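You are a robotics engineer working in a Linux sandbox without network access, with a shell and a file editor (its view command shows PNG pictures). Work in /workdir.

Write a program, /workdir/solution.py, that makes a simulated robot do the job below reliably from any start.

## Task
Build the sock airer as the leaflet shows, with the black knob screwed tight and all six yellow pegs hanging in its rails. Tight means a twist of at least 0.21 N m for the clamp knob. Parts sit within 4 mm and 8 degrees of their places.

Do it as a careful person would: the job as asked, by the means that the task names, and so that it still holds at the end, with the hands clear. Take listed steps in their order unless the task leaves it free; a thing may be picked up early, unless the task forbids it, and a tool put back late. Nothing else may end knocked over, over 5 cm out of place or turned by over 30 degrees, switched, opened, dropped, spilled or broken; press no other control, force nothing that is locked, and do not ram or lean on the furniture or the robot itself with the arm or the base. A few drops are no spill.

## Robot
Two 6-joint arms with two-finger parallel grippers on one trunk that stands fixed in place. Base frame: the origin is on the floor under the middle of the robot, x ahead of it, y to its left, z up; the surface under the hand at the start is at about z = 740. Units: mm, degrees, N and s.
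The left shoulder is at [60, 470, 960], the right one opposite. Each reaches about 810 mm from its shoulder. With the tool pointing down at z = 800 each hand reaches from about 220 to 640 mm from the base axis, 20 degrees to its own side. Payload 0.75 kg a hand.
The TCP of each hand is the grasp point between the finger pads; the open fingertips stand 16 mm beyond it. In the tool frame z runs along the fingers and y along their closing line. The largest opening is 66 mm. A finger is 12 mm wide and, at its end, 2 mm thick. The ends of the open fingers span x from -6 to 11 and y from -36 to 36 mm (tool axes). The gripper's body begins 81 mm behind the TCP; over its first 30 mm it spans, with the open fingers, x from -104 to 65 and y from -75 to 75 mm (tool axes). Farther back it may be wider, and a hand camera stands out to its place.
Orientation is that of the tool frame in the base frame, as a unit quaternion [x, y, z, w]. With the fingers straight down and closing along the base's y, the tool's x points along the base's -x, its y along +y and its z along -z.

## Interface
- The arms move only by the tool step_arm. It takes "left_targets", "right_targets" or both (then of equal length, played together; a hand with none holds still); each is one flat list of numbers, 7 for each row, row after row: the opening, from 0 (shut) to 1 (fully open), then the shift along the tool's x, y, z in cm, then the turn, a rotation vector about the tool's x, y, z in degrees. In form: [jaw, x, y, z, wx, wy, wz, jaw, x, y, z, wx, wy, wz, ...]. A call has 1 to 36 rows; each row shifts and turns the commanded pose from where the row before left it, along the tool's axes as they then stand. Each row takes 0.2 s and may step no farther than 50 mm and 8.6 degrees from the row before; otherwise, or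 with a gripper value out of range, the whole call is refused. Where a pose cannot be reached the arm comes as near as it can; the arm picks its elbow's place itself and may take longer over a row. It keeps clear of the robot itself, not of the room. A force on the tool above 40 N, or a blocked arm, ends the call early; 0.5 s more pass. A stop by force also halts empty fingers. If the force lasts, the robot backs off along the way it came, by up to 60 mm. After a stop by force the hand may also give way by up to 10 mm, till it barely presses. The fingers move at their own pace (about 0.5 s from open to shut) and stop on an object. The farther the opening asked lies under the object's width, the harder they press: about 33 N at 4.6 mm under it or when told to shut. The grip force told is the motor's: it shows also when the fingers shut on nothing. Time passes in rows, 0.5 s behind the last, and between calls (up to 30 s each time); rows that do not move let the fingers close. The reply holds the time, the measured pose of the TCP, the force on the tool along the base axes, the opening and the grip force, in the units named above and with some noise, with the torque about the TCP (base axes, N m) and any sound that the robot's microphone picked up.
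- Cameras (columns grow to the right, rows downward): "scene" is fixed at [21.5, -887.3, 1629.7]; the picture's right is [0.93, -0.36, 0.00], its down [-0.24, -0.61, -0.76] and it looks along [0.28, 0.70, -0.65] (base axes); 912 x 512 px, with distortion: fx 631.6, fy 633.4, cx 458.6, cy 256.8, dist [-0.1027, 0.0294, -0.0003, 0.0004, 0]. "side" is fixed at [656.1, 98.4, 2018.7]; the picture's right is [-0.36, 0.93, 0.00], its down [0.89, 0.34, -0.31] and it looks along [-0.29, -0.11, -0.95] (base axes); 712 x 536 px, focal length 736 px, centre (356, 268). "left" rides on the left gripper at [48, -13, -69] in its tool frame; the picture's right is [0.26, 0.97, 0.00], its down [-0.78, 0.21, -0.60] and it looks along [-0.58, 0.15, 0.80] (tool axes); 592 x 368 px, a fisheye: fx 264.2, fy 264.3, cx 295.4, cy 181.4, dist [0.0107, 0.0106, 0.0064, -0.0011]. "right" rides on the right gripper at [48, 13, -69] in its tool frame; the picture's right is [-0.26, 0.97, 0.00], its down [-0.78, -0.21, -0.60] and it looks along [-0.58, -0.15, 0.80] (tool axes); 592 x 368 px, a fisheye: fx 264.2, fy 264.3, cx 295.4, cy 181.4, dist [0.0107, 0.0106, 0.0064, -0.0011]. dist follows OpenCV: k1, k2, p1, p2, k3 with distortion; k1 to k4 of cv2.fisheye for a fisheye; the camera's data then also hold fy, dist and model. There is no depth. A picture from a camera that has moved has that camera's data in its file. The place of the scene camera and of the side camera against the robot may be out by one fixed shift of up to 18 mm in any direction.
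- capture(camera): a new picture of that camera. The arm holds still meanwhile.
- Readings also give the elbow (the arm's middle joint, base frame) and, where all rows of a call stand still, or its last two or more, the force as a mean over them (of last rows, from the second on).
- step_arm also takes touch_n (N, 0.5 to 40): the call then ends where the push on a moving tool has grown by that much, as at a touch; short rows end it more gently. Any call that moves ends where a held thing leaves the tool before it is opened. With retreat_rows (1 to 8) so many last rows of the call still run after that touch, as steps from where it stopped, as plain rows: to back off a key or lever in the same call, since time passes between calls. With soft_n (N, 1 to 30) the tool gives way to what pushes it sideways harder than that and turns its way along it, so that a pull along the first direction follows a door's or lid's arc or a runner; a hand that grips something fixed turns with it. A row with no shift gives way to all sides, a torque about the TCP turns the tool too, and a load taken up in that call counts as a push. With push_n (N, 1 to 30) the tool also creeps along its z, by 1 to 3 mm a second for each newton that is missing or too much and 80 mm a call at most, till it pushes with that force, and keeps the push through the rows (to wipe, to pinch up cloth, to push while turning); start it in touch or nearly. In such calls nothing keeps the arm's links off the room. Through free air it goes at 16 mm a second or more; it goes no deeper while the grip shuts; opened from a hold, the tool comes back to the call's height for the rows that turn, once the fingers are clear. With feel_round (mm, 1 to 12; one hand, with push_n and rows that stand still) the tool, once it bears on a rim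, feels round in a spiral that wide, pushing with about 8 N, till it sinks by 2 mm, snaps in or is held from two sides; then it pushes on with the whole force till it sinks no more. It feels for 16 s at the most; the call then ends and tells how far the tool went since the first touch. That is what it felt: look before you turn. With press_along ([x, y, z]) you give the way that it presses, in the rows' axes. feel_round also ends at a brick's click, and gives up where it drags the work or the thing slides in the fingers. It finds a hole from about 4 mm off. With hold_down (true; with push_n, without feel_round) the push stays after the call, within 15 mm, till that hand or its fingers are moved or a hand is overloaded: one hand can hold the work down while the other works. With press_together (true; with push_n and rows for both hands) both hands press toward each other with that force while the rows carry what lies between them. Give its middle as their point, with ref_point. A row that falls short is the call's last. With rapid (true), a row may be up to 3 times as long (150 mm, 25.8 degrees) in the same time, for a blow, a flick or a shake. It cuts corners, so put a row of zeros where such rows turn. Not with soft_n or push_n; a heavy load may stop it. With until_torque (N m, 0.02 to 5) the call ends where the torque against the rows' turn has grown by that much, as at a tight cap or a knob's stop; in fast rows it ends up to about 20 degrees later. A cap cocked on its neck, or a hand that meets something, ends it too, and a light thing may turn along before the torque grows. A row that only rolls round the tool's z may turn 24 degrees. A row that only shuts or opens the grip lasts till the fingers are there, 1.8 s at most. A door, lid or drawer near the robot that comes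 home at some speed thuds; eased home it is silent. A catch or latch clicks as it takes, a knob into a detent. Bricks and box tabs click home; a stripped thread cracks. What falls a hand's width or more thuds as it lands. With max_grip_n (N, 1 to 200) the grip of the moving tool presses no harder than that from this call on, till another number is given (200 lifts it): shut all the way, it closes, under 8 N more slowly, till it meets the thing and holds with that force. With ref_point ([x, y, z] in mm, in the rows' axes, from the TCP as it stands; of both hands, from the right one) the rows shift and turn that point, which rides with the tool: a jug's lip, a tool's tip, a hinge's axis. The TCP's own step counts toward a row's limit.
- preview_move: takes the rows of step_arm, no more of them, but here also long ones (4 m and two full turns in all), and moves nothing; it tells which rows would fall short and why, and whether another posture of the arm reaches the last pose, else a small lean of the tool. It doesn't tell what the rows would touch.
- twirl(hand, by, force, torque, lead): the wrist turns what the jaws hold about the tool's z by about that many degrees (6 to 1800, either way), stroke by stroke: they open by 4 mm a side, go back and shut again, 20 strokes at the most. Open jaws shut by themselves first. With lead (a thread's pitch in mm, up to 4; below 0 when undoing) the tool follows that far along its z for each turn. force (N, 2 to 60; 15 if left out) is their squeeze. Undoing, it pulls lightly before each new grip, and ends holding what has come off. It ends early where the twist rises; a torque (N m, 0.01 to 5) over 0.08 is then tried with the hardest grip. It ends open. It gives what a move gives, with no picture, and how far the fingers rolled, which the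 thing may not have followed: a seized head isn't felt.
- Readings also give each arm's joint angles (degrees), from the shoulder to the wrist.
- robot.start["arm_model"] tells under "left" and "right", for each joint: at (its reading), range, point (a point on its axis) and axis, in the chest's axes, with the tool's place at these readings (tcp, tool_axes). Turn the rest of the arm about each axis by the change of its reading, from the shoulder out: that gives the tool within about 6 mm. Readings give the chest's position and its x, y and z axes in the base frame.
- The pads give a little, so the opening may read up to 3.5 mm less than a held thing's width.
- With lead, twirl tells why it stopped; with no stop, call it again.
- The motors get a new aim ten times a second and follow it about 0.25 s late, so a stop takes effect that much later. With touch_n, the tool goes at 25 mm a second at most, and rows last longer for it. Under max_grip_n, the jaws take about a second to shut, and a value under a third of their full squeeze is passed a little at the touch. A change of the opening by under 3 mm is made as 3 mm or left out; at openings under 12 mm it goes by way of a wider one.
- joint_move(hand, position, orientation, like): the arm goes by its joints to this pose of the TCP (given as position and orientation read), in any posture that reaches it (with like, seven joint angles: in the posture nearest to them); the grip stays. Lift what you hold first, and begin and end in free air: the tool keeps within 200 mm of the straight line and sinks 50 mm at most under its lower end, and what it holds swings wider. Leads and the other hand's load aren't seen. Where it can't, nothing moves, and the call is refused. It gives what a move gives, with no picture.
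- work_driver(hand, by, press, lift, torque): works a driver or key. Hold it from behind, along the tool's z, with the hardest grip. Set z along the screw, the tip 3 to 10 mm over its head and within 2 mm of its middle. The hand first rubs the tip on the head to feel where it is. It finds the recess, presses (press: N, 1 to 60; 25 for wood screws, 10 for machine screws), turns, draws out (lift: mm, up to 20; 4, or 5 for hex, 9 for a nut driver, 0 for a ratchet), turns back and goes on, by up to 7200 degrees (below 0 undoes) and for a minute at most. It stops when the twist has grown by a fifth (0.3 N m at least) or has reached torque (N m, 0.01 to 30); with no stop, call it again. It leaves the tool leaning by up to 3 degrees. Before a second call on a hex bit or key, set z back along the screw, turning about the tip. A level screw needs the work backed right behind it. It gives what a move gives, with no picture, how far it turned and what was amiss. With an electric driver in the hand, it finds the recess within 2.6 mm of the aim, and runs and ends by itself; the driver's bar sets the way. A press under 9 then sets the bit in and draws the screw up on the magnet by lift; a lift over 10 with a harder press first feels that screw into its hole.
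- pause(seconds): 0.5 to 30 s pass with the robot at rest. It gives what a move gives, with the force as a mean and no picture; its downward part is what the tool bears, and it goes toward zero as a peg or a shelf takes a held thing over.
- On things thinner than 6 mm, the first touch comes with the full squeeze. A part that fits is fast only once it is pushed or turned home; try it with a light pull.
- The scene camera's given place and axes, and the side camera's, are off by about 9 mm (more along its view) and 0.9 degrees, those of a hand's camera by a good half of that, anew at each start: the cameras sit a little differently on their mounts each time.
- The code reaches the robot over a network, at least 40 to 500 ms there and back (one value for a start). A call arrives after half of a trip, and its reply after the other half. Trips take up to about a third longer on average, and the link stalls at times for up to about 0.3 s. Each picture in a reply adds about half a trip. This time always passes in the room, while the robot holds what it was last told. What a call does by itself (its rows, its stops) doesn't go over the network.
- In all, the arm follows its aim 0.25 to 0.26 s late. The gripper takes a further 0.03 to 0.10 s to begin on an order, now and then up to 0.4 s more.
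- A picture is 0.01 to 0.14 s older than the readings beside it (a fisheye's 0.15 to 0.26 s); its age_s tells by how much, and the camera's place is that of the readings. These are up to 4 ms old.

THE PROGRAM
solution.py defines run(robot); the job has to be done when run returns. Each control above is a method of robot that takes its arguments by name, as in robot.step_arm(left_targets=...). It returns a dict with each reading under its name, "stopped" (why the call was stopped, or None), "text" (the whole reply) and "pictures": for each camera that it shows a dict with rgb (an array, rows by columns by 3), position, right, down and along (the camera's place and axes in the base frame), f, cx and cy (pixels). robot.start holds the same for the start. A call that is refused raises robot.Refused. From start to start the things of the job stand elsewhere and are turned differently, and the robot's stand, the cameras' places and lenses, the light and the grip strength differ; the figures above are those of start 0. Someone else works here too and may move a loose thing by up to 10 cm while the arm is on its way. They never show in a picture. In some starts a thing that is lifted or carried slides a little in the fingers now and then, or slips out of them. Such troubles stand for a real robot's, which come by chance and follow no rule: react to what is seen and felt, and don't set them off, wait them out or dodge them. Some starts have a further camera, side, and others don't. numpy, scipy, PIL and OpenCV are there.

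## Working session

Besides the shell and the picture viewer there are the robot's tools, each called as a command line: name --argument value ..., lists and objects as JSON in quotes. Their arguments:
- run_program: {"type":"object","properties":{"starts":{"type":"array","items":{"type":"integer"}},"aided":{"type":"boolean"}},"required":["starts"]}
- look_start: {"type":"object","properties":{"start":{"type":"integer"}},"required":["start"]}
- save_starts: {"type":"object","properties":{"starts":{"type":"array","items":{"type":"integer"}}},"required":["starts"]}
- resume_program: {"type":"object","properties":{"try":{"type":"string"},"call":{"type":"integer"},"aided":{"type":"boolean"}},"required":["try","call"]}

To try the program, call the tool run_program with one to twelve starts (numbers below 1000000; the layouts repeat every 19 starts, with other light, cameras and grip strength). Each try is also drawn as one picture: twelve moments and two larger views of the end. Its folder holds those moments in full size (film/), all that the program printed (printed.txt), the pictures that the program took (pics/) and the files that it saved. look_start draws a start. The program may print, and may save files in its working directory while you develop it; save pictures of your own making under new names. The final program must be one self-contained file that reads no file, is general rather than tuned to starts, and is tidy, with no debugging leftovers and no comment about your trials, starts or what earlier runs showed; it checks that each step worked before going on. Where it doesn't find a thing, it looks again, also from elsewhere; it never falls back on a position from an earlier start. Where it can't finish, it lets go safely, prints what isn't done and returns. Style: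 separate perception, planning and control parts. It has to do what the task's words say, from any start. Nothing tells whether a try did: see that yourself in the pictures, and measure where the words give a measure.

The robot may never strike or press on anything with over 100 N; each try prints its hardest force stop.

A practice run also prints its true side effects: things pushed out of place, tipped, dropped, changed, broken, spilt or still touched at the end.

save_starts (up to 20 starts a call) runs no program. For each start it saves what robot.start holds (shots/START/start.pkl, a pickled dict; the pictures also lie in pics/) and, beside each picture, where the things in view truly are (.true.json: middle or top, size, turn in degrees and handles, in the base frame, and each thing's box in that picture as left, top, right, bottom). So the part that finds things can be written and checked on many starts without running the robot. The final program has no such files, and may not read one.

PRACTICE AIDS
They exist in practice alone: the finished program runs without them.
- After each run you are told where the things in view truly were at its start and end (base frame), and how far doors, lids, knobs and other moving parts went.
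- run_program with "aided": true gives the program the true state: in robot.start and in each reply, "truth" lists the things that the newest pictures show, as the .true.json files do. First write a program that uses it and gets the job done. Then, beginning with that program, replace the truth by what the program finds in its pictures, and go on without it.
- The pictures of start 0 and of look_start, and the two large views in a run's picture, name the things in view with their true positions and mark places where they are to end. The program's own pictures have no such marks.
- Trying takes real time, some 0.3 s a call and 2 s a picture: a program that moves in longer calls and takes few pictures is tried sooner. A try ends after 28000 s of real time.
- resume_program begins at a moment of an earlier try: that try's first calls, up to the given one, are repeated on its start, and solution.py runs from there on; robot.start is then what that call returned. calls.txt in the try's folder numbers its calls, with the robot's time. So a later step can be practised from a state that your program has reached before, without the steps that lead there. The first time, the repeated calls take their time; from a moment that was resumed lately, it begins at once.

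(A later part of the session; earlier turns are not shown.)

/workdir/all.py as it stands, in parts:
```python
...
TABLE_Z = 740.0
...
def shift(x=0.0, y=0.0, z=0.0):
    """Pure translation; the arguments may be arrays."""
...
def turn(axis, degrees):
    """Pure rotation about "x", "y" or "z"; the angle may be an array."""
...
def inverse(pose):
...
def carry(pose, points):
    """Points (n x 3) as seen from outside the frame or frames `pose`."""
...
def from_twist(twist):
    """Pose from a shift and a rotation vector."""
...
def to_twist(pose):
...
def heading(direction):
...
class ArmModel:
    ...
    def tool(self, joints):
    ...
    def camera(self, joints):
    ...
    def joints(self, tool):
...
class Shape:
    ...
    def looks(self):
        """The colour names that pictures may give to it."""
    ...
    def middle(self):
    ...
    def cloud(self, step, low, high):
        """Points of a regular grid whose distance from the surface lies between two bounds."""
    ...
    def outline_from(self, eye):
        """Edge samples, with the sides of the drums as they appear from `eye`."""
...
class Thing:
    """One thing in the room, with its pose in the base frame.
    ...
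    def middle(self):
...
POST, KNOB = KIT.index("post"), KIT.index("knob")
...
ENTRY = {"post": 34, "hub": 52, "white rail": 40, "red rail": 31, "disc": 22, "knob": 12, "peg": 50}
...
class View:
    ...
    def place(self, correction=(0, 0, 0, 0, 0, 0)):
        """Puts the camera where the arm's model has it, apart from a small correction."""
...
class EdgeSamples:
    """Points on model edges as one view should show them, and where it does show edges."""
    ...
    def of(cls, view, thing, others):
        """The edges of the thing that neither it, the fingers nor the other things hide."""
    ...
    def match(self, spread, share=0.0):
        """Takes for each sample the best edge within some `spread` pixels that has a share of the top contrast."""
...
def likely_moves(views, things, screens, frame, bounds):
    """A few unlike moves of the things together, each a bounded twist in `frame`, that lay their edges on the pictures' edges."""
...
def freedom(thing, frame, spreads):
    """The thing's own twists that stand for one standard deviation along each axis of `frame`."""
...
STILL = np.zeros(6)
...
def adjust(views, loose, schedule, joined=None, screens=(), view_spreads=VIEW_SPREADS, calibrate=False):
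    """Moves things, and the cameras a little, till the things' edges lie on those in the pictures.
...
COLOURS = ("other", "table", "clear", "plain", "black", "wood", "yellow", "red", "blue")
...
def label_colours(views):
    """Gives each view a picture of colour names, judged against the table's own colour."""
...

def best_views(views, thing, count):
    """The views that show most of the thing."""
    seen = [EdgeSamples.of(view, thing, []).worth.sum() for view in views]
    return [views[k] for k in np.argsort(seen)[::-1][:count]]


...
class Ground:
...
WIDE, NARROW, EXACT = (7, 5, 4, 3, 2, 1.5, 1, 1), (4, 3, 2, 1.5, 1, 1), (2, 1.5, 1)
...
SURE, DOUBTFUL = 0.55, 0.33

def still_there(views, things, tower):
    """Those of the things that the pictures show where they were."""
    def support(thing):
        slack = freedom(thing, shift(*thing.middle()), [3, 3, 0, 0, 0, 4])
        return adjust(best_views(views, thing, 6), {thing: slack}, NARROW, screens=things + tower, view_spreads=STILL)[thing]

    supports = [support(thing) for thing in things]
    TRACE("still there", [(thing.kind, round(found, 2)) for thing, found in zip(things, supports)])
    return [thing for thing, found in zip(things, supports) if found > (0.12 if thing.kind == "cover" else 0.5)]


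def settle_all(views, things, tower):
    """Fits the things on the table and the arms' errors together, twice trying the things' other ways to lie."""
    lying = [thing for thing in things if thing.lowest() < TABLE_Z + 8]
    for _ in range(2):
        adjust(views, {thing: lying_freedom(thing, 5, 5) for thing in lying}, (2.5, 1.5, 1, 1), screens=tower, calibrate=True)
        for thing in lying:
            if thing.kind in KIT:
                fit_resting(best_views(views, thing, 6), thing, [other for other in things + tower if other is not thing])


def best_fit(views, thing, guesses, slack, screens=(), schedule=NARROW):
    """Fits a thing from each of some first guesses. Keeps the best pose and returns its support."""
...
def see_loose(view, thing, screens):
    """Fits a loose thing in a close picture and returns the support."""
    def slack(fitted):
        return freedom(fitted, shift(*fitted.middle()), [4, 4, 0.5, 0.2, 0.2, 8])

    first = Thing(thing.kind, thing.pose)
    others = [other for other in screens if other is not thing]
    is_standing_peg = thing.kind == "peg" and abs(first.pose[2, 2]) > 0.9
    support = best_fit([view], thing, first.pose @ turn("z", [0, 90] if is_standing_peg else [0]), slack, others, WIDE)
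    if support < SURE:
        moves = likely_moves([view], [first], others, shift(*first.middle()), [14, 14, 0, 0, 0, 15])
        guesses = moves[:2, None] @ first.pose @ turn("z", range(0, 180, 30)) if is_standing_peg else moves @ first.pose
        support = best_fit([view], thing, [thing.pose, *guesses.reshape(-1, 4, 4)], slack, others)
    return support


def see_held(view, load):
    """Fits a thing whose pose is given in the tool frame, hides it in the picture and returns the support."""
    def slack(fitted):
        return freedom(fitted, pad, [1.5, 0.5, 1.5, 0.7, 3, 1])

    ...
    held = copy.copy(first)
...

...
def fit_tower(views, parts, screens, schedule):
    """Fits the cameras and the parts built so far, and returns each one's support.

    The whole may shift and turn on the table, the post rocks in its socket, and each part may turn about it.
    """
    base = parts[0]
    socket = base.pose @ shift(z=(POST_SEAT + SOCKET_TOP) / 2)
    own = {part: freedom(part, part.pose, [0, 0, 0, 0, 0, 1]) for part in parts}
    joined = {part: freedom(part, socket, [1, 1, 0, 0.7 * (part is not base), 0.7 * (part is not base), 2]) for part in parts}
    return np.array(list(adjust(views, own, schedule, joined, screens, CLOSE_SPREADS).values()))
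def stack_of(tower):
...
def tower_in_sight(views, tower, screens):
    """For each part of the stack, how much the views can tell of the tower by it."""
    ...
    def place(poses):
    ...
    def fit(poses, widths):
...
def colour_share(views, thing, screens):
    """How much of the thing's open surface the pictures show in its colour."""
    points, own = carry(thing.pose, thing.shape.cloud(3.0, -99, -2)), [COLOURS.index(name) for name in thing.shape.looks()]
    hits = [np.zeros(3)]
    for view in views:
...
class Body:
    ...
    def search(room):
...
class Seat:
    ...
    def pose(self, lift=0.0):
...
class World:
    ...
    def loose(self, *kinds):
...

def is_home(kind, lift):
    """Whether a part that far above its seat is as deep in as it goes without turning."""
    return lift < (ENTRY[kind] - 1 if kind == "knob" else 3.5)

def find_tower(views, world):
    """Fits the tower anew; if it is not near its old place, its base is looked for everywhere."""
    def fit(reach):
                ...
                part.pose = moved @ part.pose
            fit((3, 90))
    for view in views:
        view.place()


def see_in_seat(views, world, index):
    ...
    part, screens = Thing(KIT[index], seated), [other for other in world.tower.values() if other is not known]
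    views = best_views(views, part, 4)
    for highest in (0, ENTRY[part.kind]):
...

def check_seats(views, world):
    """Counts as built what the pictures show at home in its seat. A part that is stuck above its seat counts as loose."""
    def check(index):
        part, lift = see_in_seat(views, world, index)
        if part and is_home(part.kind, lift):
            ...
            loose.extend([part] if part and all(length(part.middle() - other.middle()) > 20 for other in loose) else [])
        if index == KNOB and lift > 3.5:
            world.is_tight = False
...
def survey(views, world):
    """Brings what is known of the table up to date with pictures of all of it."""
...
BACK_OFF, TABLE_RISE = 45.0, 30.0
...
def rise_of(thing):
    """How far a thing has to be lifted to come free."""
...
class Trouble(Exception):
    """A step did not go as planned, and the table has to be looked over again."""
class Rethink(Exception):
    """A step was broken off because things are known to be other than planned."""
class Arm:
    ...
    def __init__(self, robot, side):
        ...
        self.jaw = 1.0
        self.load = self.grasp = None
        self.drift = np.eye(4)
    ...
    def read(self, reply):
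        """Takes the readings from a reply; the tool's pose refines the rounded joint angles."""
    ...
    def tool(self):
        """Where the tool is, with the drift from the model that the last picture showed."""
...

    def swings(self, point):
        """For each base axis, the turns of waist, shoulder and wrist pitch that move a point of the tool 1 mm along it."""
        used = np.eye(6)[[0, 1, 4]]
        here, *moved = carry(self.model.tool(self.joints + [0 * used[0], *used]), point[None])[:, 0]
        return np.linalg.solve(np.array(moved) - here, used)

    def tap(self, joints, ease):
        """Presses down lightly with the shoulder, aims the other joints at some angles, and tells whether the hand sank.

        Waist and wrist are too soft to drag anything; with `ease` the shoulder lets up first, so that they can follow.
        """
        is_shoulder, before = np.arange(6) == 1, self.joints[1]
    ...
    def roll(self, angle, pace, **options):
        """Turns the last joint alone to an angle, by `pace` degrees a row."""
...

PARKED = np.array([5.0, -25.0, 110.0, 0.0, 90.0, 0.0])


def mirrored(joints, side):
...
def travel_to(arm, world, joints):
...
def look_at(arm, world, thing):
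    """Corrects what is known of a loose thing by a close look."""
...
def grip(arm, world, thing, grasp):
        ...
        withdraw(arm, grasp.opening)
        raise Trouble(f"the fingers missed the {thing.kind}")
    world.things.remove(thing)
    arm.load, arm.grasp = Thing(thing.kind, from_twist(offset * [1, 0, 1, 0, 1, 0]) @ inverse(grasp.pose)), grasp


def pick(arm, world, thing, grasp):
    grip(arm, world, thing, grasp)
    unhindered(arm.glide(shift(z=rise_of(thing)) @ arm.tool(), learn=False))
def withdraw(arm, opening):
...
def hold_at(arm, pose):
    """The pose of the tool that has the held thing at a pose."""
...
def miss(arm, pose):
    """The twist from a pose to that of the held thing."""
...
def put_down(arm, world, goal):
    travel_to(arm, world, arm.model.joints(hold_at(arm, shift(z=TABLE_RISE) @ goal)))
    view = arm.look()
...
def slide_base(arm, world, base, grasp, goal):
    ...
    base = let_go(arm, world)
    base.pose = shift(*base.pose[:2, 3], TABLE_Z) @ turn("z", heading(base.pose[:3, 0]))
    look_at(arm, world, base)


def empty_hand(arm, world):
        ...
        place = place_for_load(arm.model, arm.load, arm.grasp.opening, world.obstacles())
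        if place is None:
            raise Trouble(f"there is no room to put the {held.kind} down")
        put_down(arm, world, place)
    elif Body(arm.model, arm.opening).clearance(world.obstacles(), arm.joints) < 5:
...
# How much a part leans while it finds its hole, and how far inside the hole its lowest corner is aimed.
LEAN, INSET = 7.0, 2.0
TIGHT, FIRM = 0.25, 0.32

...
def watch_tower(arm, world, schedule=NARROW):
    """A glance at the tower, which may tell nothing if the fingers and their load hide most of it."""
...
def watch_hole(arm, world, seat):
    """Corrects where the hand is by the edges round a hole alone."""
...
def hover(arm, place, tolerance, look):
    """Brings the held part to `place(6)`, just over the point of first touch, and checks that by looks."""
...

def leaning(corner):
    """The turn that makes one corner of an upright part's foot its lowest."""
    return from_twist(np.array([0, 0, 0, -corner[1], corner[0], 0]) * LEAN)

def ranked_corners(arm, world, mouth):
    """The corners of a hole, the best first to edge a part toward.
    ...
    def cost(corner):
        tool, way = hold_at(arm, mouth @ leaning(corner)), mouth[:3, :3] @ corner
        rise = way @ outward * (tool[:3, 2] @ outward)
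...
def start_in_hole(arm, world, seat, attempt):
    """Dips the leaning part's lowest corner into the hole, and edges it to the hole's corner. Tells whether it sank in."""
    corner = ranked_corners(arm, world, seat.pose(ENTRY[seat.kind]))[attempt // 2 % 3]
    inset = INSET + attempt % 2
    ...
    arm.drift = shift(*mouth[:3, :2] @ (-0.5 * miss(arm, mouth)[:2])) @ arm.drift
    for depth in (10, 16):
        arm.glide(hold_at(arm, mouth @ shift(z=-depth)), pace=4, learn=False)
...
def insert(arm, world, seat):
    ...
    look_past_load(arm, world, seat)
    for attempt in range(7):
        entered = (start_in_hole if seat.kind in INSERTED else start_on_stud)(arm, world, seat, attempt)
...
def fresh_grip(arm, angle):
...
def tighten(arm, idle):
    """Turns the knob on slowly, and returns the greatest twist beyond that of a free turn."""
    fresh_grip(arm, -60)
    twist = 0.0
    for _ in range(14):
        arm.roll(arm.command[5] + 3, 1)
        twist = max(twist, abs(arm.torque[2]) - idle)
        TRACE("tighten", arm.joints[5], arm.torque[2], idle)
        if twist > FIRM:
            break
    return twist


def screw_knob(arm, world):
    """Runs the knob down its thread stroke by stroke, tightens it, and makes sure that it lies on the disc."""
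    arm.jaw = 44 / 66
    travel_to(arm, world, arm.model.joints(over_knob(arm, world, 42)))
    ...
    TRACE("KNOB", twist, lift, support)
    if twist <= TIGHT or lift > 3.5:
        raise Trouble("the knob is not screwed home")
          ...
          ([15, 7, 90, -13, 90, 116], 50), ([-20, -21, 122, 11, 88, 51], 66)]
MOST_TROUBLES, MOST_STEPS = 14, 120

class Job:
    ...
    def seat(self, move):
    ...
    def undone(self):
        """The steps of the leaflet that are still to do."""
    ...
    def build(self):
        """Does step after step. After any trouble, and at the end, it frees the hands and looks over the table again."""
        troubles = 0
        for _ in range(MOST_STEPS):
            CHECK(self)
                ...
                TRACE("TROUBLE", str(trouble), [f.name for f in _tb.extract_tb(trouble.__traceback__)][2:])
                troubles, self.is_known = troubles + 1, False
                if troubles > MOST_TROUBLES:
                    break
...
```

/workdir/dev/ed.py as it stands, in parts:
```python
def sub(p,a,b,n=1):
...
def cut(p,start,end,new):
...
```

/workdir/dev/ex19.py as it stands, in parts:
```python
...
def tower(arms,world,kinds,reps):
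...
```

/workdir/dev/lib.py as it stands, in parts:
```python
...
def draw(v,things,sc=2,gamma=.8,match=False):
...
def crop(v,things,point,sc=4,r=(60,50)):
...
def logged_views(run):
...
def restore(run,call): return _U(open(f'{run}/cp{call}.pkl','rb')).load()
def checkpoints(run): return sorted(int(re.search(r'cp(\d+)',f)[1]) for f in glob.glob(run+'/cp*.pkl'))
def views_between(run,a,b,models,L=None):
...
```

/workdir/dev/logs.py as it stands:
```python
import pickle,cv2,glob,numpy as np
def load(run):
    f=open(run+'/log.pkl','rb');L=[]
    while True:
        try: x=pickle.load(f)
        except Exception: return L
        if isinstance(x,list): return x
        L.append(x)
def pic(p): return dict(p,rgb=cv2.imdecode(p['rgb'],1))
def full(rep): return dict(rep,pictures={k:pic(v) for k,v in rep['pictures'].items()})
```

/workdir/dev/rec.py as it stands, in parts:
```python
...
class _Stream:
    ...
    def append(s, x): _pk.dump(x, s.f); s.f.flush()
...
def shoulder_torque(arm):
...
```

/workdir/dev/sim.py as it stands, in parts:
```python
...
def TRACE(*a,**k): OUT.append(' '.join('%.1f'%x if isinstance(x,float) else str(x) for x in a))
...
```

```bash
cd /workdir; export OMP_NUM_THREADS=1; cat > dev/t40.py <<'E'
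from lib import *
for run,a,b in (('032_start9',254,276),('032_start1',272,283),('032_start3',305,319),('032_start5',348,357),('032_start8',356,364)):
    L=load('runs/'+run);c=0;print(run)
    for n,k,r in L[1:]:
        if n=='note': continue
        c+=1
        if a<=c<=b and n=='step_arm':
            h='left' if 'left_targets' in k else 'right'
            print(c,r[h+'_width'],r[h+'_grip_force'],r[h+'_torque'][2],r[h+'_joint angles'][6],r[h+'_ft_force'],(r['stopped'] or '')[:20],end=' | ')
    print()
E
cd dev; sed -i 's#load(.runs/#load('"'"'/workdir/runs/#' t40.py; python t40.py
```

```text
032_start9
254 43.9 0.1 0.01 -150.1 [4.2, -7.7, 1.8]  | 255 43.9 0.1 -0.01 149.1 [-4.0, 5.7, -4.2]  | 256 30.6 20.9 -0.06 149.7 [1.3, -3.1, 0.2]  | 257 30.6 21.1 -0.23 73.6 [2.5, -3.6, 1.7] stopped in row 8 (le | 259 43.5 0.1 0.01 73.6 [4.5, -8.5, 3.0]  | 260 43.5 0.0 0.0 60.4 [3.8, -6.2, 1.1]  | 261 30.9 20.6 0.03 60.1 [4.3, -7.3, 3.9]  | 262 30.9 21.0 0.03 57.4 [4.1, -8.5, 3.4]  | 263 30.9 21.7 0.28 55.5 [4.4, -7.1, 0.5]  | 264 31.3 21.1 0.28 52.2 [6.8, -13.3, 6.5]  | 265 31.3 20.9 0.25 49.2 [0.6, -3.8, -0.5]  | 266 30.9 20.9 0.19 46.0 [6.4, -12.7, 6.3]  | 267 30.9 21.1 0.19 43.0 [3.1, -7.0, 1.4]  | 268 30.9 20.7 0.24 39.9 [2.4, -6.4, 1.0]  | 269 30.9 21.2 0.26 37.2 [2.4, -7.2, 0.7]  | 270 30.9 21.1 0.24 34.4 [-1.4, 0.8, 0.4]  | 271 30.6 21.0 0.3 31.4 [0.9, -4.0, 1.8]  | 272 30.6 20.8 0.29 28.2 [-0.4, -2.7, 0.7]  | 273 30.9 21.3 0.22 25.1 [2.7, -6.2, 1.4]  | 274 30.9 21.1 0.31 22.2 [1.9, -6.0, 0.1]  | 275 30.9 21.0 0.31 19.7 [2.6, -5.7, 0.8]  | 276 43.9 0.0 0.03 18.3 [3.1, -5.7, 2.1]  | 
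032_start1
272 30.4 32.3 -0.37 -65.9 [4.5, 9.1, 5.5] stopped in row 9 (ri | 274 44.4 0.0 -0.02 -65.6 [4.8, 9.2, 2.4]  | 275 44.4 0.0 0.05 -60.5 [-0.3, -0.1, -1.4]  | 276 30.4 32.6 -0.03 -60.1 [4.4, 7.1, 1.2]  | 277 30.4 32.2 0.11 -57.5 [4.9, 8.3, 4.3]  | 278 30.4 31.6 0.26 -55.4 [-2.9, -4.7, -0.7]  | 279 30.6 31.5 0.32 -52.2 [-4.5, -6.2, 0.2]  | 280 30.6 32.3 0.37 -49.6 [-0.6, -3.5, 0.1]  | 281 30.6 31.7 0.37 -46.9 [-0.4, -1.9, -0.7]  | 282 30.7 32.3 0.41 -43.9 [3.8, 7.1, 3.4]  | 283 43.6 0.0 -0.02 -42.3 [4.5, 8.2, 3.6]  | 
032_start3
305 29.9 20.2 0.02 149.4 [4.1, 7.2, 1.4]  | 306 44.0 0.1 0.03 149.8 [6.8, 10.2, 3.8]  | 307 44.0 0.0 0.01 -149.1 [-4.5, -7.8, -4.1]  | 308 31.0 19.4 0.01 -150.0 [-0.2, -0.1, 0.5]  | 309 30.8 20.4 -0.25 -67.0 [3.4, 4.1, 2.7] stopped in row 9 (ri | 311 43.8 0.2 0.0 -67.1 [-2.2, -3.9, -3.0]  | 312 43.8 0.1 0.0 -60.4 [5.1, 7.2, 2.3]  | 313 29.9 20.0 -0.04 -60.1 [0.3, 0.2, 0.6]  | 314 29.9 20.2 0.04 -56.9 [3.0, 4.6, 0.6]  | 315 29.9 20.1 0.27 -55.5 [-0.7, -4.2, -0.2]  | 316 29.9 19.4 0.33 -52.7 [-1.3, -3.4, -1.8]  | 317 29.9 20.0 0.31 -49.6 [-5.4, -9.5, -1.0]  | 318 29.9 20.5 0.41 -46.8 [-0.2, 0.6, 0.4]  | 319 44.0 0.0 -0.01 -45.3 [0.6, 0.5, -1.2]  | 
032_start5
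348 30.6 32.9 0.04 149.7 [-0.8, -0.3, 0.5]  | 349 30.3 33.2 -0.04 69.3 [-3.2, 4.3, 0.0] stopped in row 8 (le | 351 44.5 0.0 -0.03 69.5 [-1.6, 3.1, -2.6]  | 352 44.5 0.1 0.04 60.4 [3.8, -5.4, 2.1]  | 353 30.6 33.5 0.1 60.1 [5.7, -8.1, 4.8]  | 354 30.6 32.9 0.03 57.4 [6.7, -10.4, 7.2]  | 355 30.6 33.1 0.27 55.3 [6.2, -10.1, 7.9]  | 356 30.6 33.1 0.39 52.5 [2.9, -5.9, 4.3]  | 357 43.5 0.0 0.02 51.1 [3.5, -5.5, 1.8]  | 
032_start8
356 30.7 32.3 0.04 149.7 [3.3, -5.6, 1.9]  | 357 30.7 32.8 -0.43 75.3 [5.3, -6.9, 4.3] stopped in row 8 (le | 359 43.7 0.1 0.0 75.0 [1.3, -2.2, 0.0]  | 360 43.7 0.0 0.03 60.4 [8.4, -11.1, 4.9]  | 361 30.1 33.1 0.0 59.9 [6.1, -8.0, 1.2]  | 362 30.1 32.4 0.04 57.1 [-0.4, 0.5, -0.7]  | 363 30.1 33.0 0.43 55.7 [8.5, -14.5, 5.1]  | 364 44.3 0.0 0.02 53.8 [-4.3, 4.7, -4.1]  | 
```

```bash
cd /workdir; export OMP_NUM_THREADS=1; cat dev/t27.py; cat > dev/t41.py <<'E'
from lib import *
run='/workdir/runs/032_start1';print(checkpoints(run))
job=restore(run,545);views=views_between(run,545,581,job.models);w=job.world
label_colours(views);find_tower(views,w)
pal=np.array([(128,128,128),(0,90,0),(255,255,0),(255,255,255),(0,0,0),(40,90,160),(0,255,255),(0,0,255),(255,0,0)],np.uint8)
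rows=[]
for i in (8,9,10):
    part=w.tower[i];row=[]
    for v in best_views(views,part,4):
        a=crop(v,[part],part.middle(),3,(36,40));im=v.image;v.image=pal[v.labels][...,::-1].astype(np.float32);b=crop(v,[],part.middle(),3,(36,40));v.image=im
        row+=[a,b];print(i,v.call,round(colour_share([v],part,list(w.tower.values())),2),end='; ')
    rows.append(np.hstack(row))
cv2.imwrite('/workdir/view/a.png',np.vstack(rows))
E
cd dev; python t41.py
```

```text
exec(open('/workdir/dev/lib.py').read())
from multiprocessing import Pool
def one(a):
    s,cases=a;run=f'runs/024_start{s}';L=load(run);out=[]
    for a,b in cases:
        j=restore(run,a);w=j.world
        for t in w.things: t.skew=0
        views=views_between(run,a,b,j.models,L)[-16:];label_colours(views);t0=time.time()
        tw=w.tower;vs=sorted(views,key=lambda v:-tower_in_sight([v],tw,[]).sum())[:6]
        G=shift(*tw[0].pose[:3,3]+[4,-5,0])@turn('z',15)@shift(*-tw[0].pose[:3,3]);old={k:t.pose for k,t in tw.items()}
        if a in(558,405,852,298):
            for t in tw.values(): t.pose=G@t.pose
        sup=see_tower(vs,tw,w.loose(),WIDE,45);top=max(k for k in tw if k<5)
        o=f'{s}/{a} sup {sup:.2f} d {to_twist(inverse(old[top])@tw[top].pose)[[0,1,5]].round(0)} {time.time()-t0:.0f}s'
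        for i in range(1,13):
            if i not in tw and (HOLDERS[i] not in tw or (i<7 and i-1 not in tw)): continue
            pose=tw[i].pose if i in tw else w.seats(i)[0].pose();t=Thing(KIT[i],pose);scr=[x for x in tw.values() if x is not tw.get(i)]
            bv=best_views(views,t,4)
            lift,su=see_lift(bv,t,pose,0 if i in tw else ENTRY[KIT[i]],scr)
            o+=f" {'+' if i in tw else '-'}{i}:{su*100:.0f}/{colour_share(bv,t,scr)*100:.0f}"+(f'@{lift:.0f}' if abs(lift)>2 else '')
        out.append(o+f' {time.time()-t0:.0f}s')
    return '\n'.join(out)
with Pool(2) as p:
    for r in p.imap(one,[(2,[(185,221),(298,344),(558,594),(782,818),(868,903)]),(4,[(139,184),(405,441),(522,558),(612,656),(748,784),(894,940)]),(8,[(172,215),(852,889)])]): print(r)
[2, 37, 52, 65, 81, 98, 121, 143, 169, 193, 217, 234, 285, 311, 341, 362, 405, 408, 453, 456, 486, 522, 545, 610, 646]
8 553 0.97; 8 576 0.71; 8 572 0.87; 8 568 0.76; 9 549 0.63; 9 553 0.49; 9 580 0.46; 9 576 0.28; 10 549 0.56; 10 553 0.73; 10 576 0.57; 10 568 0.65; 
```

View /workdir/view/a.png

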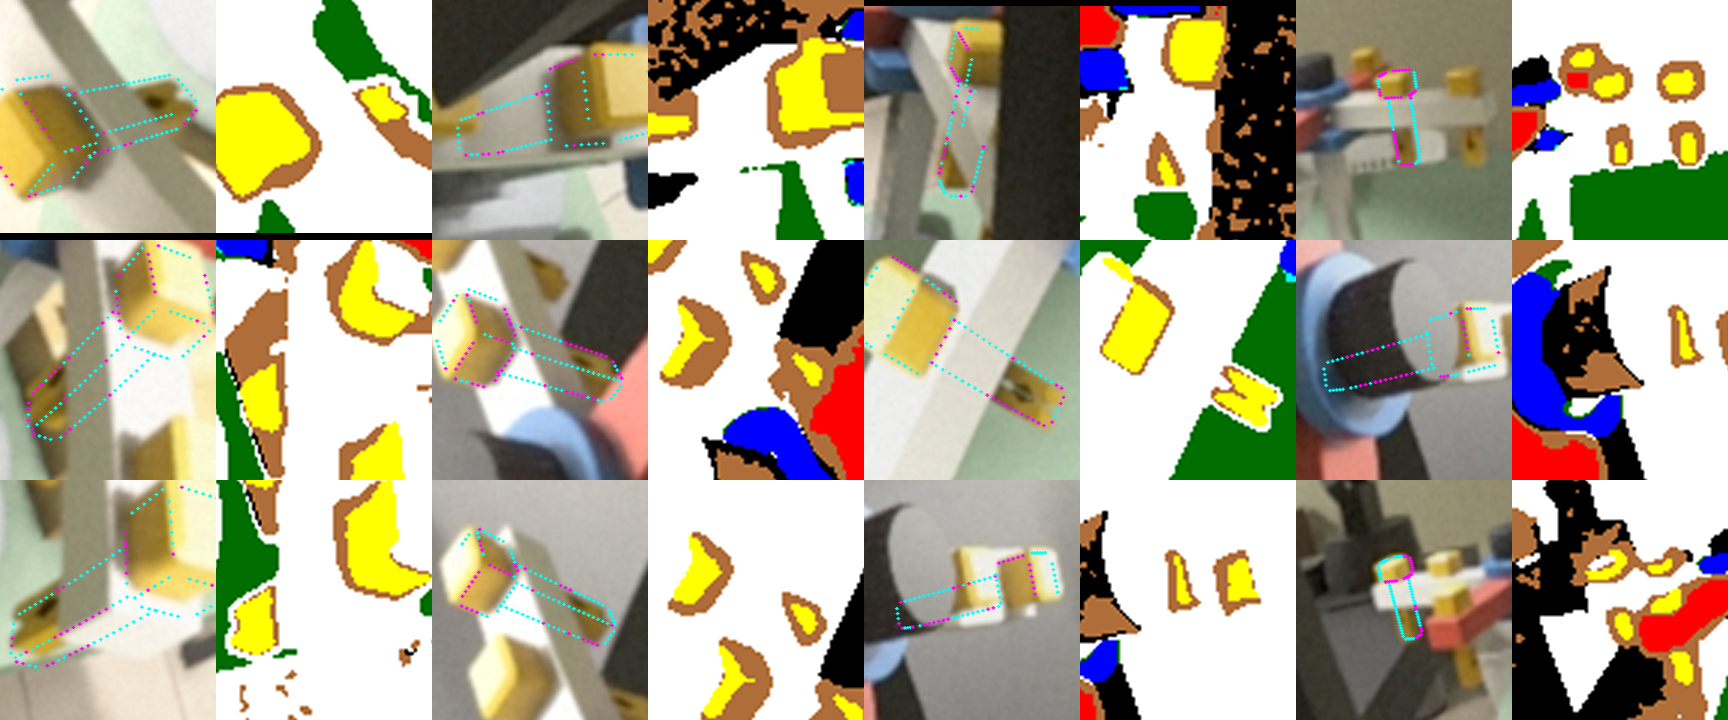

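```bash
cd /workdir; export OMP_NUM_THREADS=1; cat > dev/t42.py <<'E'
from lib import *
for run in sorted(glob.glob('/workdir/runs/032_start*')):
    V=logged_views(run);o=[]
    for l in open(run+'/trace.txt'):
        m=re.match(r'\s*(\d+).* look at (white rail|red rail|post) (\S+).*\[v(\d+)\]',l)
        if not m: continue
        v,th,k=V[int(m[4])];t=[x for x in th if x.kind==m[2]][0];ax=2 if m[2]=='post' else 0
        res=[]
        for d in (0,25,-25,50,-50):
            u=Thing(t.kind,t.pose@shift(*np.eye(3)[ax]*d));others=[x for x in th if x is not t]
            if d: adjust([v],{u:freedom(u,shift(*u.middle()),[4,4,.5,.2,.2,8])},NARROW,screens=others,view_spreads=STILL)
            s=EdgeSamples.of(v,u,others).match(1);b=np.sqrt(s.weights*s.worth)*np.exp(-s.offsets**2/.9)
            e=u.shape.outline_from(carry(inverse(u.pose),v.camera[None,:3,3])[0])[0];idx=[np.nonzero((e[:,0]==p).all(1))[0][0] for p in s.points];lng=np.abs(e[idx,1,ax])>.9
            res.append('%.0f/%.0f'%(100*b.sum()/(s.worth.sum()+3),100*b[~lng].sum()/(s.worth[~lng].sum()+3)))
            if ax==2: break
        o.append(f'{m[2][:3]} '+' '.join(res))
    print(run[-7:],' | '.join(o))
E
cd dev; python t42.py
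```

```text
_start0 pos 62/37 | pos 62/55
_start1 pos 66/44 | whi 68/54 42/20 37/12 45/22 39/14 | red 74/55 45/18 58/25 44/22 49/7
start10 pos 73/49 | whi 90/80 27/10 32/17 43/31 49/30 | whi 80/71 34/21 38/32 39/27 44/31 | whi 42/32 33/14 32/13 43/46 51/37 | whi 52/39 41/22 37/14 45/36 54/37
start14 pos 74/53 | pos 63/42 | pos 62/58 | whi 74/54 44/6 43/31 55/25 46/40 | red 78/63 57/19 48/20 51/14 44/22
_start3 pos 68/44 | whi 77/70 39/14 43/12 53/32 50/27 | red 80/65 48/34 48/20 46/33 49/22
_start5 pos 62/48 | whi 81/69 36/19 26/12 54/33 32/27 | red 88/79 41/27 45/20 36/12 35/0
_start8 pos 68/45 | whi 82/65 37/11 38/29 58/32 49/41 | red 83/69 54/37 61/22 46/26 59/21
_start9 pos 66/37 | whi 76/69 45/11 31/14 58/38 34/23 | red 87/78 41/18 57/21 39/25 42/0
```

```bash
cd /workdir; export OMP_NUM_THREADS=1; python dev/tr.py 032_start0 150 420 "TROUBLE|stock|still|candidates|down|look at|over place" 230 16; python - <<'E'
import glob,re
print(sorted(int(re.search(r'cp(\d+)',f)[1]) for f in glob.glob('/workdir/runs/032_start0/cp*.pkl')))
E
```

```text
256 TROUBLE the post does not go in ['add_part', 'seat', 'insert']
258 over place [v037]
260 down [-0.81 -0.63 0.36 -0.19 0.07 0.13]
263 look at post 0.62 [-1.38 -1.55 -0.12 0. 0.1 2.18] [v038]
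299 still there [('base', 0.56), ('hub', 0.62), ('red rail', 0.61), ('white rail', 0.56), ('peg block', 0.57), ('post block', 0.72), ('peg', 0.59), ('peg', 0.51), ('peg', 0.6), ('peg', 0.62), ('cover', 0.56), ('peg', 0.66), ('knob', 0
299 candidates post [([533.0, -292.0], 1.2, 0.17), ([378.0, -511.0], 1.03, 0.16)]
299 candidates post [([533.0, -292.0], 1.2, 0.17), ([378.0, -511.0], 1.19, 0.16)]
299 stock [] ['post'] [('base', [319.0, -56.0, 766.0], 149, 1.0), ('hub', [478.0, -170.0, 746.0], 86, 1.0), ('red rail', [461.0, 132.0, 749.0], -168, 1.0), ('white rail', [436.0, 262.0, 749.0], 160, 1.0), ('peg', [543.0, -118.0, 772.0
310 still there [('base', 0.57), ('hub', 0.76), ('red rail', 0.65), ('white rail', 0.59), ('peg block', 0.7), ('post block', 0.78), ('peg', 0.61), ('peg', 0.63), ('peg', 0.66), ('peg', 0.64), ('cover', 0.55), ('peg', 0.73), ('knob', 0
310 candidates post [([533.0, -292.0], 1.2, 0.18), ([380.0, -511.0], 1.17, 0.14)]
310 candidates post [([533.0, -292.0], 1.2, 0.18), ([380.0, -511.0], 1.2, 0.13)]
310 stock [] ['post'] [('base', [318.0, -56.0, 766.0], 149, 1.0), ('hub', [478.0, -171.0, 746.0], 86, 1.0), ('red rail', [460.0, 132.0, 749.0], -168, 1.0), ('white rail', [436.0, 262.0, 749.0], 160, 1.0), ('peg', [543.0, -118.0, 772.0
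310 TROUBLE the post is not to be seen []
346 still there [('base', 0.51), ('hub', 0.7), ('red rail', 0.58), ('white rail', 0.59), ('peg block', 0.63), ('post block', 0.74), ('peg', 0.69), ('peg', 0.63), ('peg', 0.65), ('peg', 0.69), ('cover', 0.58), ('peg', 0.73), ('knob', 0
346 candidates post [([532.0, -293.0], 1.2, 0.14), ([377.0, -512.0], 1.04, 0.18)]
346 candidates post [([532.0, -293.0], 1.2, 0.14), ([377.0, -512.0], 1.2, 0.18)]
... 18 more
[2, 37, 52, 67, 85, 100, 117, 256, 310, 356, 407, 457, 504, 555, 606, 656, 707, 758, 809, 857, 905, 956]
```

```bash
cd /workdir; export OMP_NUM_THREADS=1; cat > dev/t43.py <<'E'
from lib import *
run='/workdir/runs/032_start0'
job=restore(run,256);views=views_between(run,263,299,job.models);w=job.world
V=logged_views(run);post=[t for t in V[38][1] if t.kind=='post'][0];print(post.pose[:3,3],heading(post.pose[:3,0]))
label_colours(views)
pal=np.array([(128,128,128),(0,90,0),(255,255,0),(255,255,255),(0,0,0),(40,90,160),(0,255,255),(0,0,255),(255,0,0)],np.uint8)
ims=[]
for v in best_views(views,post,6):
    a=draw(v,[post],1,.8,True);ims.append(a)
cv2.imwrite('/workdir/view/a.png',np.vstack([np.hstack(ims[:3]),np.hstack(ims[3:])]))
t=Thing('post',post.pose);print(adjust(best_views(views,t,6),{t:freedom(t,shift(*t.middle()),[3,3,0,0,0,4])},NARROW,screens=w.things,view_spreads=STILL),t.pose[:3,3])
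E
cd dev; python t43.py
```

```text
[452.07 -70.14 739.88] -177.52932731774627
{<lib.Thing object at 0x7f333dedfd20>: np.float64(0.49934116173318527)} [450.58 -72.58 739.88]
```

View /workdir/view/a.png

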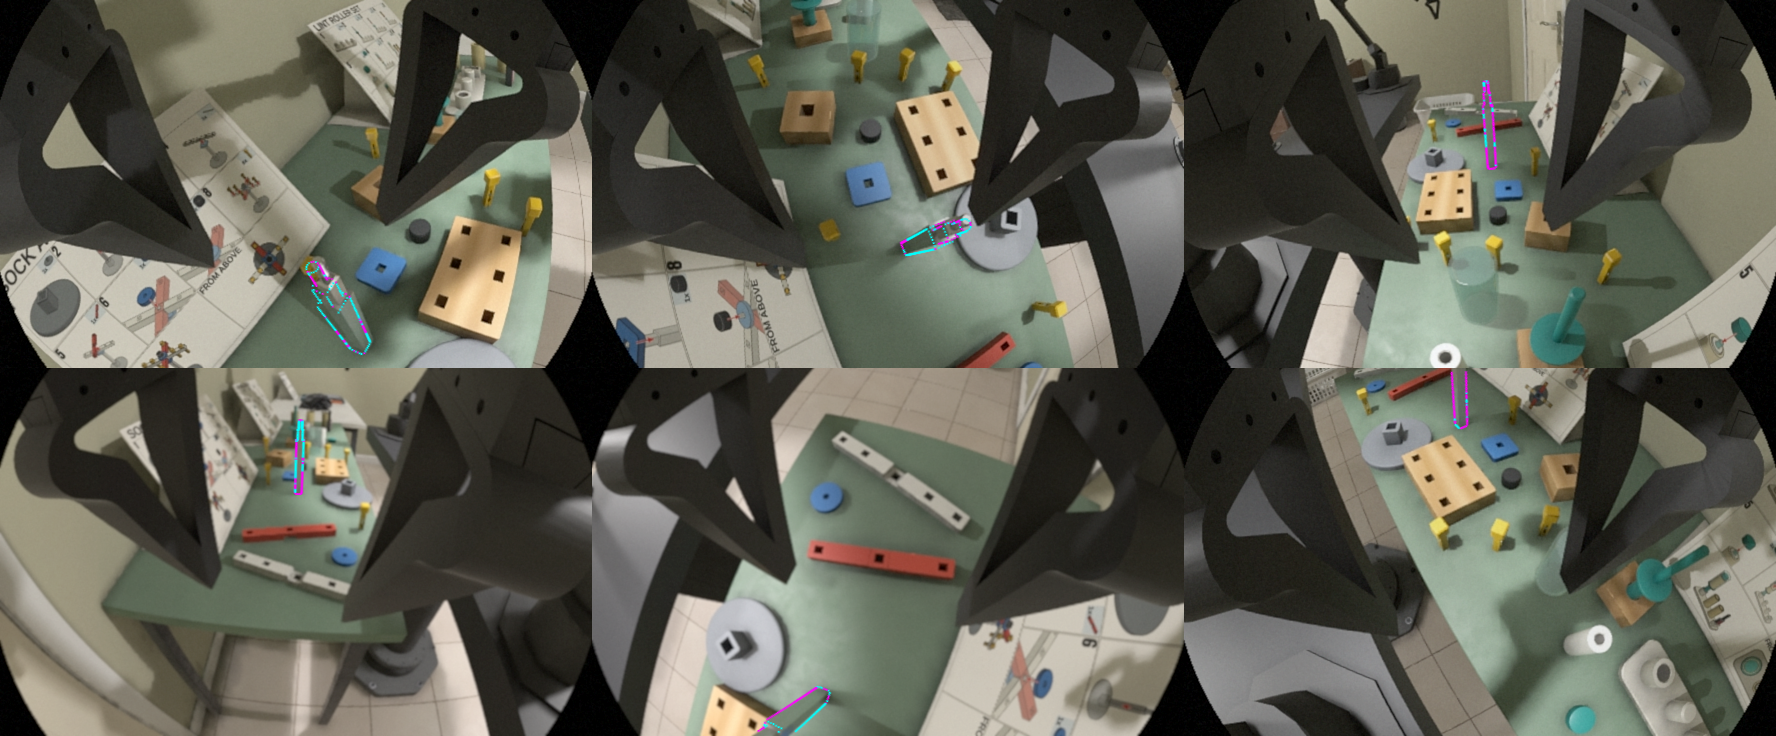

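```bash
cd /workdir; cat dev/ed.py; rm -rf dev/src_ctx6; cp -r src dev/src_ctx6; cat > dev/e1.py <<'E'
exec(open('/workdir/dev/ed.py').read())
# lifts
sub('e_world','''    return lift < (ENTRY[kind] - 1 if kind == "knob" else 3.5)''','''    return lift < {"red rail": 5.5, "knob": 16, "peg": 20}.get(kind, 8)''')
sub('e_world','if index == KNOB and lift > 3.5:','if index == KNOB and lift > KNOB_HOME:')
sub('e_world','def is_home(kind, lift):','KNOB_HOME = 4.5\n\n\ndef is_home(kind, lift):')
sub('i_seating','if twist <= TIGHT or lift > 3.5:','if twist <= TIGHT or lift > KNOB_HOME:')
# seats: corrected cameras, screens, colours
sub('e_world','''            fit((3, 90))
    for view in views:
        view.place()
''','''            fit((3, 90))
    near = [view for view in views if tower_in_sight([view], world.tower, []).sum() > 100]
    fit_tower(near, stack_of(world.tower), world.loose(), NARROW)
''')
sub('e_world','''        check_seats(views, world)
''','''        check_seats(views, world)
        for view in views:
            view.place()
''')
sub('e_world','views = best_views(views, part, 4)','views = best_views(views, part, 4, screens)')
sub('d_finding','''def best_views(views, thing, count):
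    """The views that show most of the thing."""
    seen = [EdgeSamples.of(view, thing, []).worth.sum() for view in views]''','''def best_views(views, thing, count, screens=()):
    """The views that show most of the thing."""
    seen = [EdgeSamples.of(view, thing, screens).worth.sum() for view in views]''')
sub('d_watching','''    points, own = carry(thing.pose, thing.shape.cloud(3.0, -99, -2)), [COLOURS.index(name) for name in thing.shape.looks()]
''','''    points = carry(thing.pose, thing.shape.cloud(3.0, -99, -2))
    own = [COLOURS.index(name) for name in thing.shape.looks() + ("wood",) * (thing.kind == "peg")]
''')
cut('d_watching','def still_there(','def settle_all(','''def still_there(views, things, tower):
    """Those of the things that the pictures show where they were. A rail looks much the same when pushed along."""
    slacks = {thing: freedom(thing, shift(*thing.middle()), [3, 3, 0, 0, 0, 4]) for thing in things}
    supports = adjust(views, slacks, NARROW, screens=tower) if things else {}
    TRACE("still there", [(thing.kind, round(found, 2)) for thing, found in supports.items()])
    return [thing for thing in things if supports[thing] > {"cover": 0.12, "white rail": 0.7, "red rail": 0.7}.get(thing.kind, 0.45)]


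''')
cut('d_watching','    first = Thing(thing.kind, thing.pose)\n    others','def see_held(','''    first = Thing(thing.kind, thing.pose)
    others = [other for other in screens if other is not thing]
    support = best_fit([view], thing, [first.pose], slack, others, WIDE)
    if support < SURE:
        moves = likely_moves([view], [first], others, shift(*first.middle()), [14, 14, 0, 0, 0, 15])
        is_standing_peg = thing.kind == "peg" and abs(first.pose[2, 2]) > 0.9
        guesses = moves[:2, None] @ first.pose @ turn("z", [-30, 0, 30]) if is_standing_peg else moves @ first.pose
        support = best_fit([view], thing, [thing.pose, *guesses.reshape(-1, 4, 4)], slack, others)
    if "rail" in thing.kind:
        moves = likely_moves([view], [thing], others, thing.pose, [110, 0, 0, 0, 0, 0])
        support = best_fit([view], thing, [thing.pose, *(moves @ thing.pose)], slack, others)
    return support


''')
sub('d_watching','''    own = {part: freedom(part, part.pose, [0, 0, 0, 0, 0, 1]) for part in parts}
    joined = {part: freedom(part, socket, [1, 1, 0, 0.7 * (part is not base), 0.7 * (part is not base), 2]) for part in parts}''','''    turning = 1.0 if len(parts) > 1 else 0.05
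    own = {part: freedom(part, part.pose, [0, 0, 0, 0, 0, turning]) for part in parts}
    joined = {part: freedom(part, socket, [1, 1, 0, *[0.7 * (part is not base)] * 2, 2 * turning]) for part in parts}''')
sub('d_watching','''and each part may turn about it.
''','''and each part may turn about it.
    The round base alone shows too little of how it is turned.
''')
# peg's way round by the width
sub('h_skills','''        raise Trouble(f"the fingers missed the {thing.kind}")
    world.things.remove(thing)''','''        raise Trouble(f"the fingers missed the {thing.kind}")
    if thing.kind == "peg" and (arm.opening > PEG_WIDTH_DIVIDE) != (grasp.width > 19):
        withdraw(arm, grasp.opening)
        thing.pose = thing.pose @ turn("z", 90)
        raise Rethink("the peg lies the other way round")
    world.things.remove(thing)
    arm.origin = thing.pose''')
sub('h_skills','''PARKED = np.array([5.0, -25.0, 110.0, 0.0, 90.0, 0.0])
''','''PARKED = np.array([5.0, -25.0, 110.0, 0.0, 90.0, 0.0])
PEG_WIDTH_DIVIDE = 18.05  # The opening reads less than this on the narrow side of a peg's head, more on the wide one.
''')
sub('g_control','self.load = self.grasp = None','self.load = self.grasp = self.origin = None')
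sub('h_skills','''    base.pose = shift(*base.pose[:2, 3], TABLE_Z) @ turn("z", heading(base.pose[:3, 0]))
    look_at(arm, world, base)
''','''    base.pose = felt = shift(*base.pose[:2, 3], TABLE_Z) @ turn("z", heading(base.pose[:3, 0]))
    look_at(arm, world, base)
    turned = to_twist(inverse(felt) @ base.pose)[5]
    base.pose = base.pose @ turn("z", -np.clip(0.7 * turned, -2, 2))
''')
sub('h_skills','''        if place is None:
            raise Trouble(f"there is no room to put the {held.kind} down")
        put_down(arm, world, place)''','''        put_down(arm, world, arm.origin if place is None else place)''')
# post insertion
sub('i_seating','''LEAN, INSET = 7.0, 2.0
''','''LEAN, INSET = {"post": 4.5, "peg": 7.0}, {"post": 3.0, "peg": 2.0}
# The steps of edging it on: how far past the hole's corner it is aimed, and how much it is twisted.
EDGING = {"post": [(-1.7, 0), (-0.4, 0), (0.9, 0), (2.2, 0), (3.4, 0), (4, 1.5), (4.5, -1.5), (5, 3), (5.5, -3), (6, 0)],
          "peg": [(1.25 * k - 0.75, 0) for k in range(8)]}
''')
sub('i_seating','def leaning(corner):','def leaning(kind, corner):')
sub('i_seating','corner[0], 0]) * LEAN)','corner[0], 0]) * LEAN[kind])')
sub('i_seating','hold_at(arm, mouth @ leaning(corner))','hold_at(arm, mouth @ leaning(arm.load.kind, corner))')
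cut('i_seating','    corner = ranked_corners(arm','    for depth in (10, 16):','''    kind = seat.kind
    corner, inset = ranked_corners(arm, world, seat.pose(ENTRY[kind]))[attempt // 2 % 3], INSET[kind] + attempt % 2
    hover(arm, lambda height: seat.pose(ENTRY[kind] + height + 1) @ shift(*-inset * corner) @ leaning(kind, corner), 1.3,
          lambda: watch_hole(arm, world, seat) if kind == "peg" else watch_tower(arm, world))
    mouth, aim = seat.pose(ENTRY[kind]), arm.joints
    swings, spin = arm.swings(arm.load.pose[:3, 3])
    first, steps, is_blocked = miss(arm, mouth)[2], [(-inset, 0), *EDGING[kind]], False
    for _ in range(20):
        offset, steps = miss(arm, mouth)[:3], steps[is_blocked:]
        if offset[2] < -4.2 or offset @ corner > 10 or not steps:
            break
        way = mouth[:3, :3] @ ((inset + steps[0][0]) * corner + (offset[2] - first - 2) * Z)
        is_blocked = not arm.tap(aim + way @ swings + steps[0][1] * spin, is_blocked)
        TRACE("tap", steps[0], miss(arm, mouth)[:3] * (corner + Z), miss(arm, mouth)[5], shoulder_torque(arm), arm.joints - aim)
    if miss(arm, mouth)[2] > -3.6:
        return False
    arm.drift = mouth @ from_twist(miss(arm, mouth) * [-0.5, -0.5, 0, 0, 0, -1]) @ inverse(mouth) @ arm.drift
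''')
cut('g_control','    def swings(self, point):','    def tap(','''    def swings(self, point):
        """For each base axis, the turns of waist, shoulder and wrist pitch that move a point of the tool 1 mm along it.

        Also the turns that roll the tool by a degree and leave that point in place.
        """
        used = np.eye(6)[[0, 1, 4, 5]]
        here, *moved = carry(self.model.tool(self.joints + [0 * used[0], *used]), point[None])[:, 0]
        swings = np.linalg.solve(np.array(moved[:3]) - here, used[:3])
        return swings, used[3] - (moved[3] - here) @ swings

''')
sub('i_seating','for attempt in range(7):','for attempt in range(4 if seat.kind == "post" else 7):')
cut('i_seating','    fresh_grip(arm, -60)\n    twist = 0.0','def screw_knob','''    twist = 0.0
    for angle in (-60, -38, -16):
        fresh_grip(arm, angle)
        for _ in range(4):
            arm.roll(arm.command[5] + 3, 1)
            twist = max(twist, abs(arm.torque[2]) - idle)
            TRACE("tighten", arm.joints[5], arm.torque[2], idle, arm.opening)
            if twist > FIRM:
                return twist
    return twist


''')
sub('i_seating','"""Turns the knob on slowly, and returns','"""Turns the knob on slowly, with new grips in case one slips, and returns')
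sub('j_job','MOST_TROUBLES, MOST_STEPS = 14, 120','MOST_TROUBLES, MOST_REPEATS, MOST_STEPS = 14, 5, 160')
sub('j_job','        troubles = 0\n','        troubles = []\n')
sub('j_job','''                troubles, self.is_known = troubles + 1, False
                if troubles > MOST_TROUBLES:''','''                troubles.append((str(trouble), self.undone()))
                self.is_known = False
                if len(troubles) > MOST_TROUBLES or troubles.count(troubles[-1]) > MOST_REPEATS:''')
E
python dev/e1.py
```

```text
def sub(p,a,b,n=1):
    p='/workdir/src/'+p.removesuffix('.py')+'.py' if '/' not in p else p
    s=open(p).read();assert s.count(a)>=1,(p,a);open(p,'w').write(s.replace(a,b) if n==0 else s.replace(a,b,n))
def cut(p,start,end,new):
    p='/workdir/src/'+p.removesuffix('.py')+'.py' if '/' not in p else p
    s=open(p).read();a=s.index(start);b=s.index(end,a+1) if end else len(s);open(p,'w').write(s[:a]+new+s[b:])
```

```bash
cd /workdir; export OMP_NUM_THREADS=1; cat > dev/e1.py <<'E'
exec(open('/workdir/dev/ed.py').read())
sub('h_skills','travel_to(arm, world, arm.model.joints(hold_at(arm, shift(z=TABLE_RISE) @ goal)))','travel_to(arm, world, arm.model.joints(hold_at(arm, shift(z=rise_of(Thing(arm.load.kind, goal))) @ goal)))')
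E
python dev/e1.py; python dev/tr.py 032_start10 0 2000 "TROUBLE|look at white|checkpoint" 90 14; cat > dev/t44.py <<'E'
import lib
from lib import *
from multiprocessing import Pool
def one(a):
    s,a,b=a;run=f'/workdir/runs/032_start{s}';job=restore(run,a);w=job.world;views=views_between(run,a,b,job.models)[-16:];out=[]
    if s==0 and a==256:
        post=[t for t in logged_views(run)[38][1] if t.kind=='post'][0];w.things.append(post)
    lib.TRACE=lambda *x,**k:out.append(' '.join(f'{k[:5]}{v*100:.0f}' for k,v in x[1]) if x[0]=='still there' else f'{x[1]}:{x[2]:.0f}/{x[3]*100:.0f}/{x[4]*100:.0f}' if x[0]=='in seat' else f'{x[1:3]}' if x[0]=='stock' else '')
    t0=time.time();survey(views,w);return f'{s}/{a} {time.time()-t0:.0f}s '+' '.join(out)
with Pool(2) as p:
    for r in p.imap(one,[(0,256,299),(1,545,581),(1,610,646),(5,231,268),(9,444,480),(9,571,608),(14,304,341)]): print(r)
E
cd dev; python t44.py
```

```text
2 checkpoint 2
37 checkpoint 37
54 checkpoint 54
71 checkpoint 71
86 checkpoint 86
99 checkpoint 99
99 checkpoint 99
120 checkpoint 120
136 checkpoint 136
158 checkpoint 158
162 look at white rail 0.90 [0.48 -1.89 0.22 -0.01 0.07 -0.07] [v027]
174 look at white rail 0.79 [0.36 -1.26 -0.44 -0. -0.02 0.07] [v029]
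174 checkpoint 174
178 look at white rail 0.40 [-9.81 -9.73 0. 0. 0.04 -0.52] [v030]
... 31 more
0/256 19s 1:1/15/68 1:1/15/68 base57 hub75 red r70 white60 peg b70 post 84 peg72 peg70 peg71 peg73 cover63 peg75 knob73 disc72 peg68 post64   ([], [])
1/545 6s 6:0/67/76 7:1/56/99 8:1/55/99 9:1/51/64 10:2/52/72 11:1/50/99 12:3/55/80 peg b71 post 82 cover65 ([0, 1, 2, 3, 4, 5, 6, 7, 8, 9, 10, 11, 12], [])
1/610 9s 6:0/66/76 7:0/61/99 8:-0/57/99 9:1/57/66 10:1/55/73 11:0/54/99 12:3/56/82 peg b70 post 81 cover62 ([0, 1, 2, 3, 4, 5, 6, 7, 8, 9, 10, 11, 12], [])
5/231 12s 4:0/68/88 7:4/19/5 7:16/21/2 8:4/20/4 8:4/20/4 9:0/19/14 9:8/21/14 10:4/21/0 10:28/24/0 11:5/21/24 11:35/24/13 12:4/13/23 12:51/19/16 peg b71 post 82 peg72 peg73 peg57 cover54 peg75 peg73 knob77 disc74 peg76 ([0, 1, 2, 3, 4], [])
9/444 6s 6:0/67/71 7:1/60/99 8:1/66/98 9:1/62/73 10:2/66/76 11:1/67/98 12:1/68/63 peg b73 post 80 cover64 ([0, 1, 2, 3, 4, 5, 6, 7, 8, 9, 10, 11, 12], [])
9/571 6s 6:0/66/76 7:3/49/99 8:1/51/93 9:1/50/78 10:3/62/73 11:2/49/99 12:1/61/70 peg b73 post 81 cover62 ([0, 1, 2, 3, 4, 5, 6, 7, 8, 9, 10, 11, 12], [])
14/304 13s 6:7/58/95 7:4/16/4 7:4/16/4 8:5/15/14 8:8/17/16 9:1/20/24 9:7/21/27 10:4/18/23 10:51/25/9 11:-1/27/28 11:-1/27/28 12:4/20/44 12:51/25/13 peg b72 post 81 peg75 peg58 peg69 peg68 cover57 peg74 peg64 ([0, 1, 2, 3, 4, 5, 6], [])
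```

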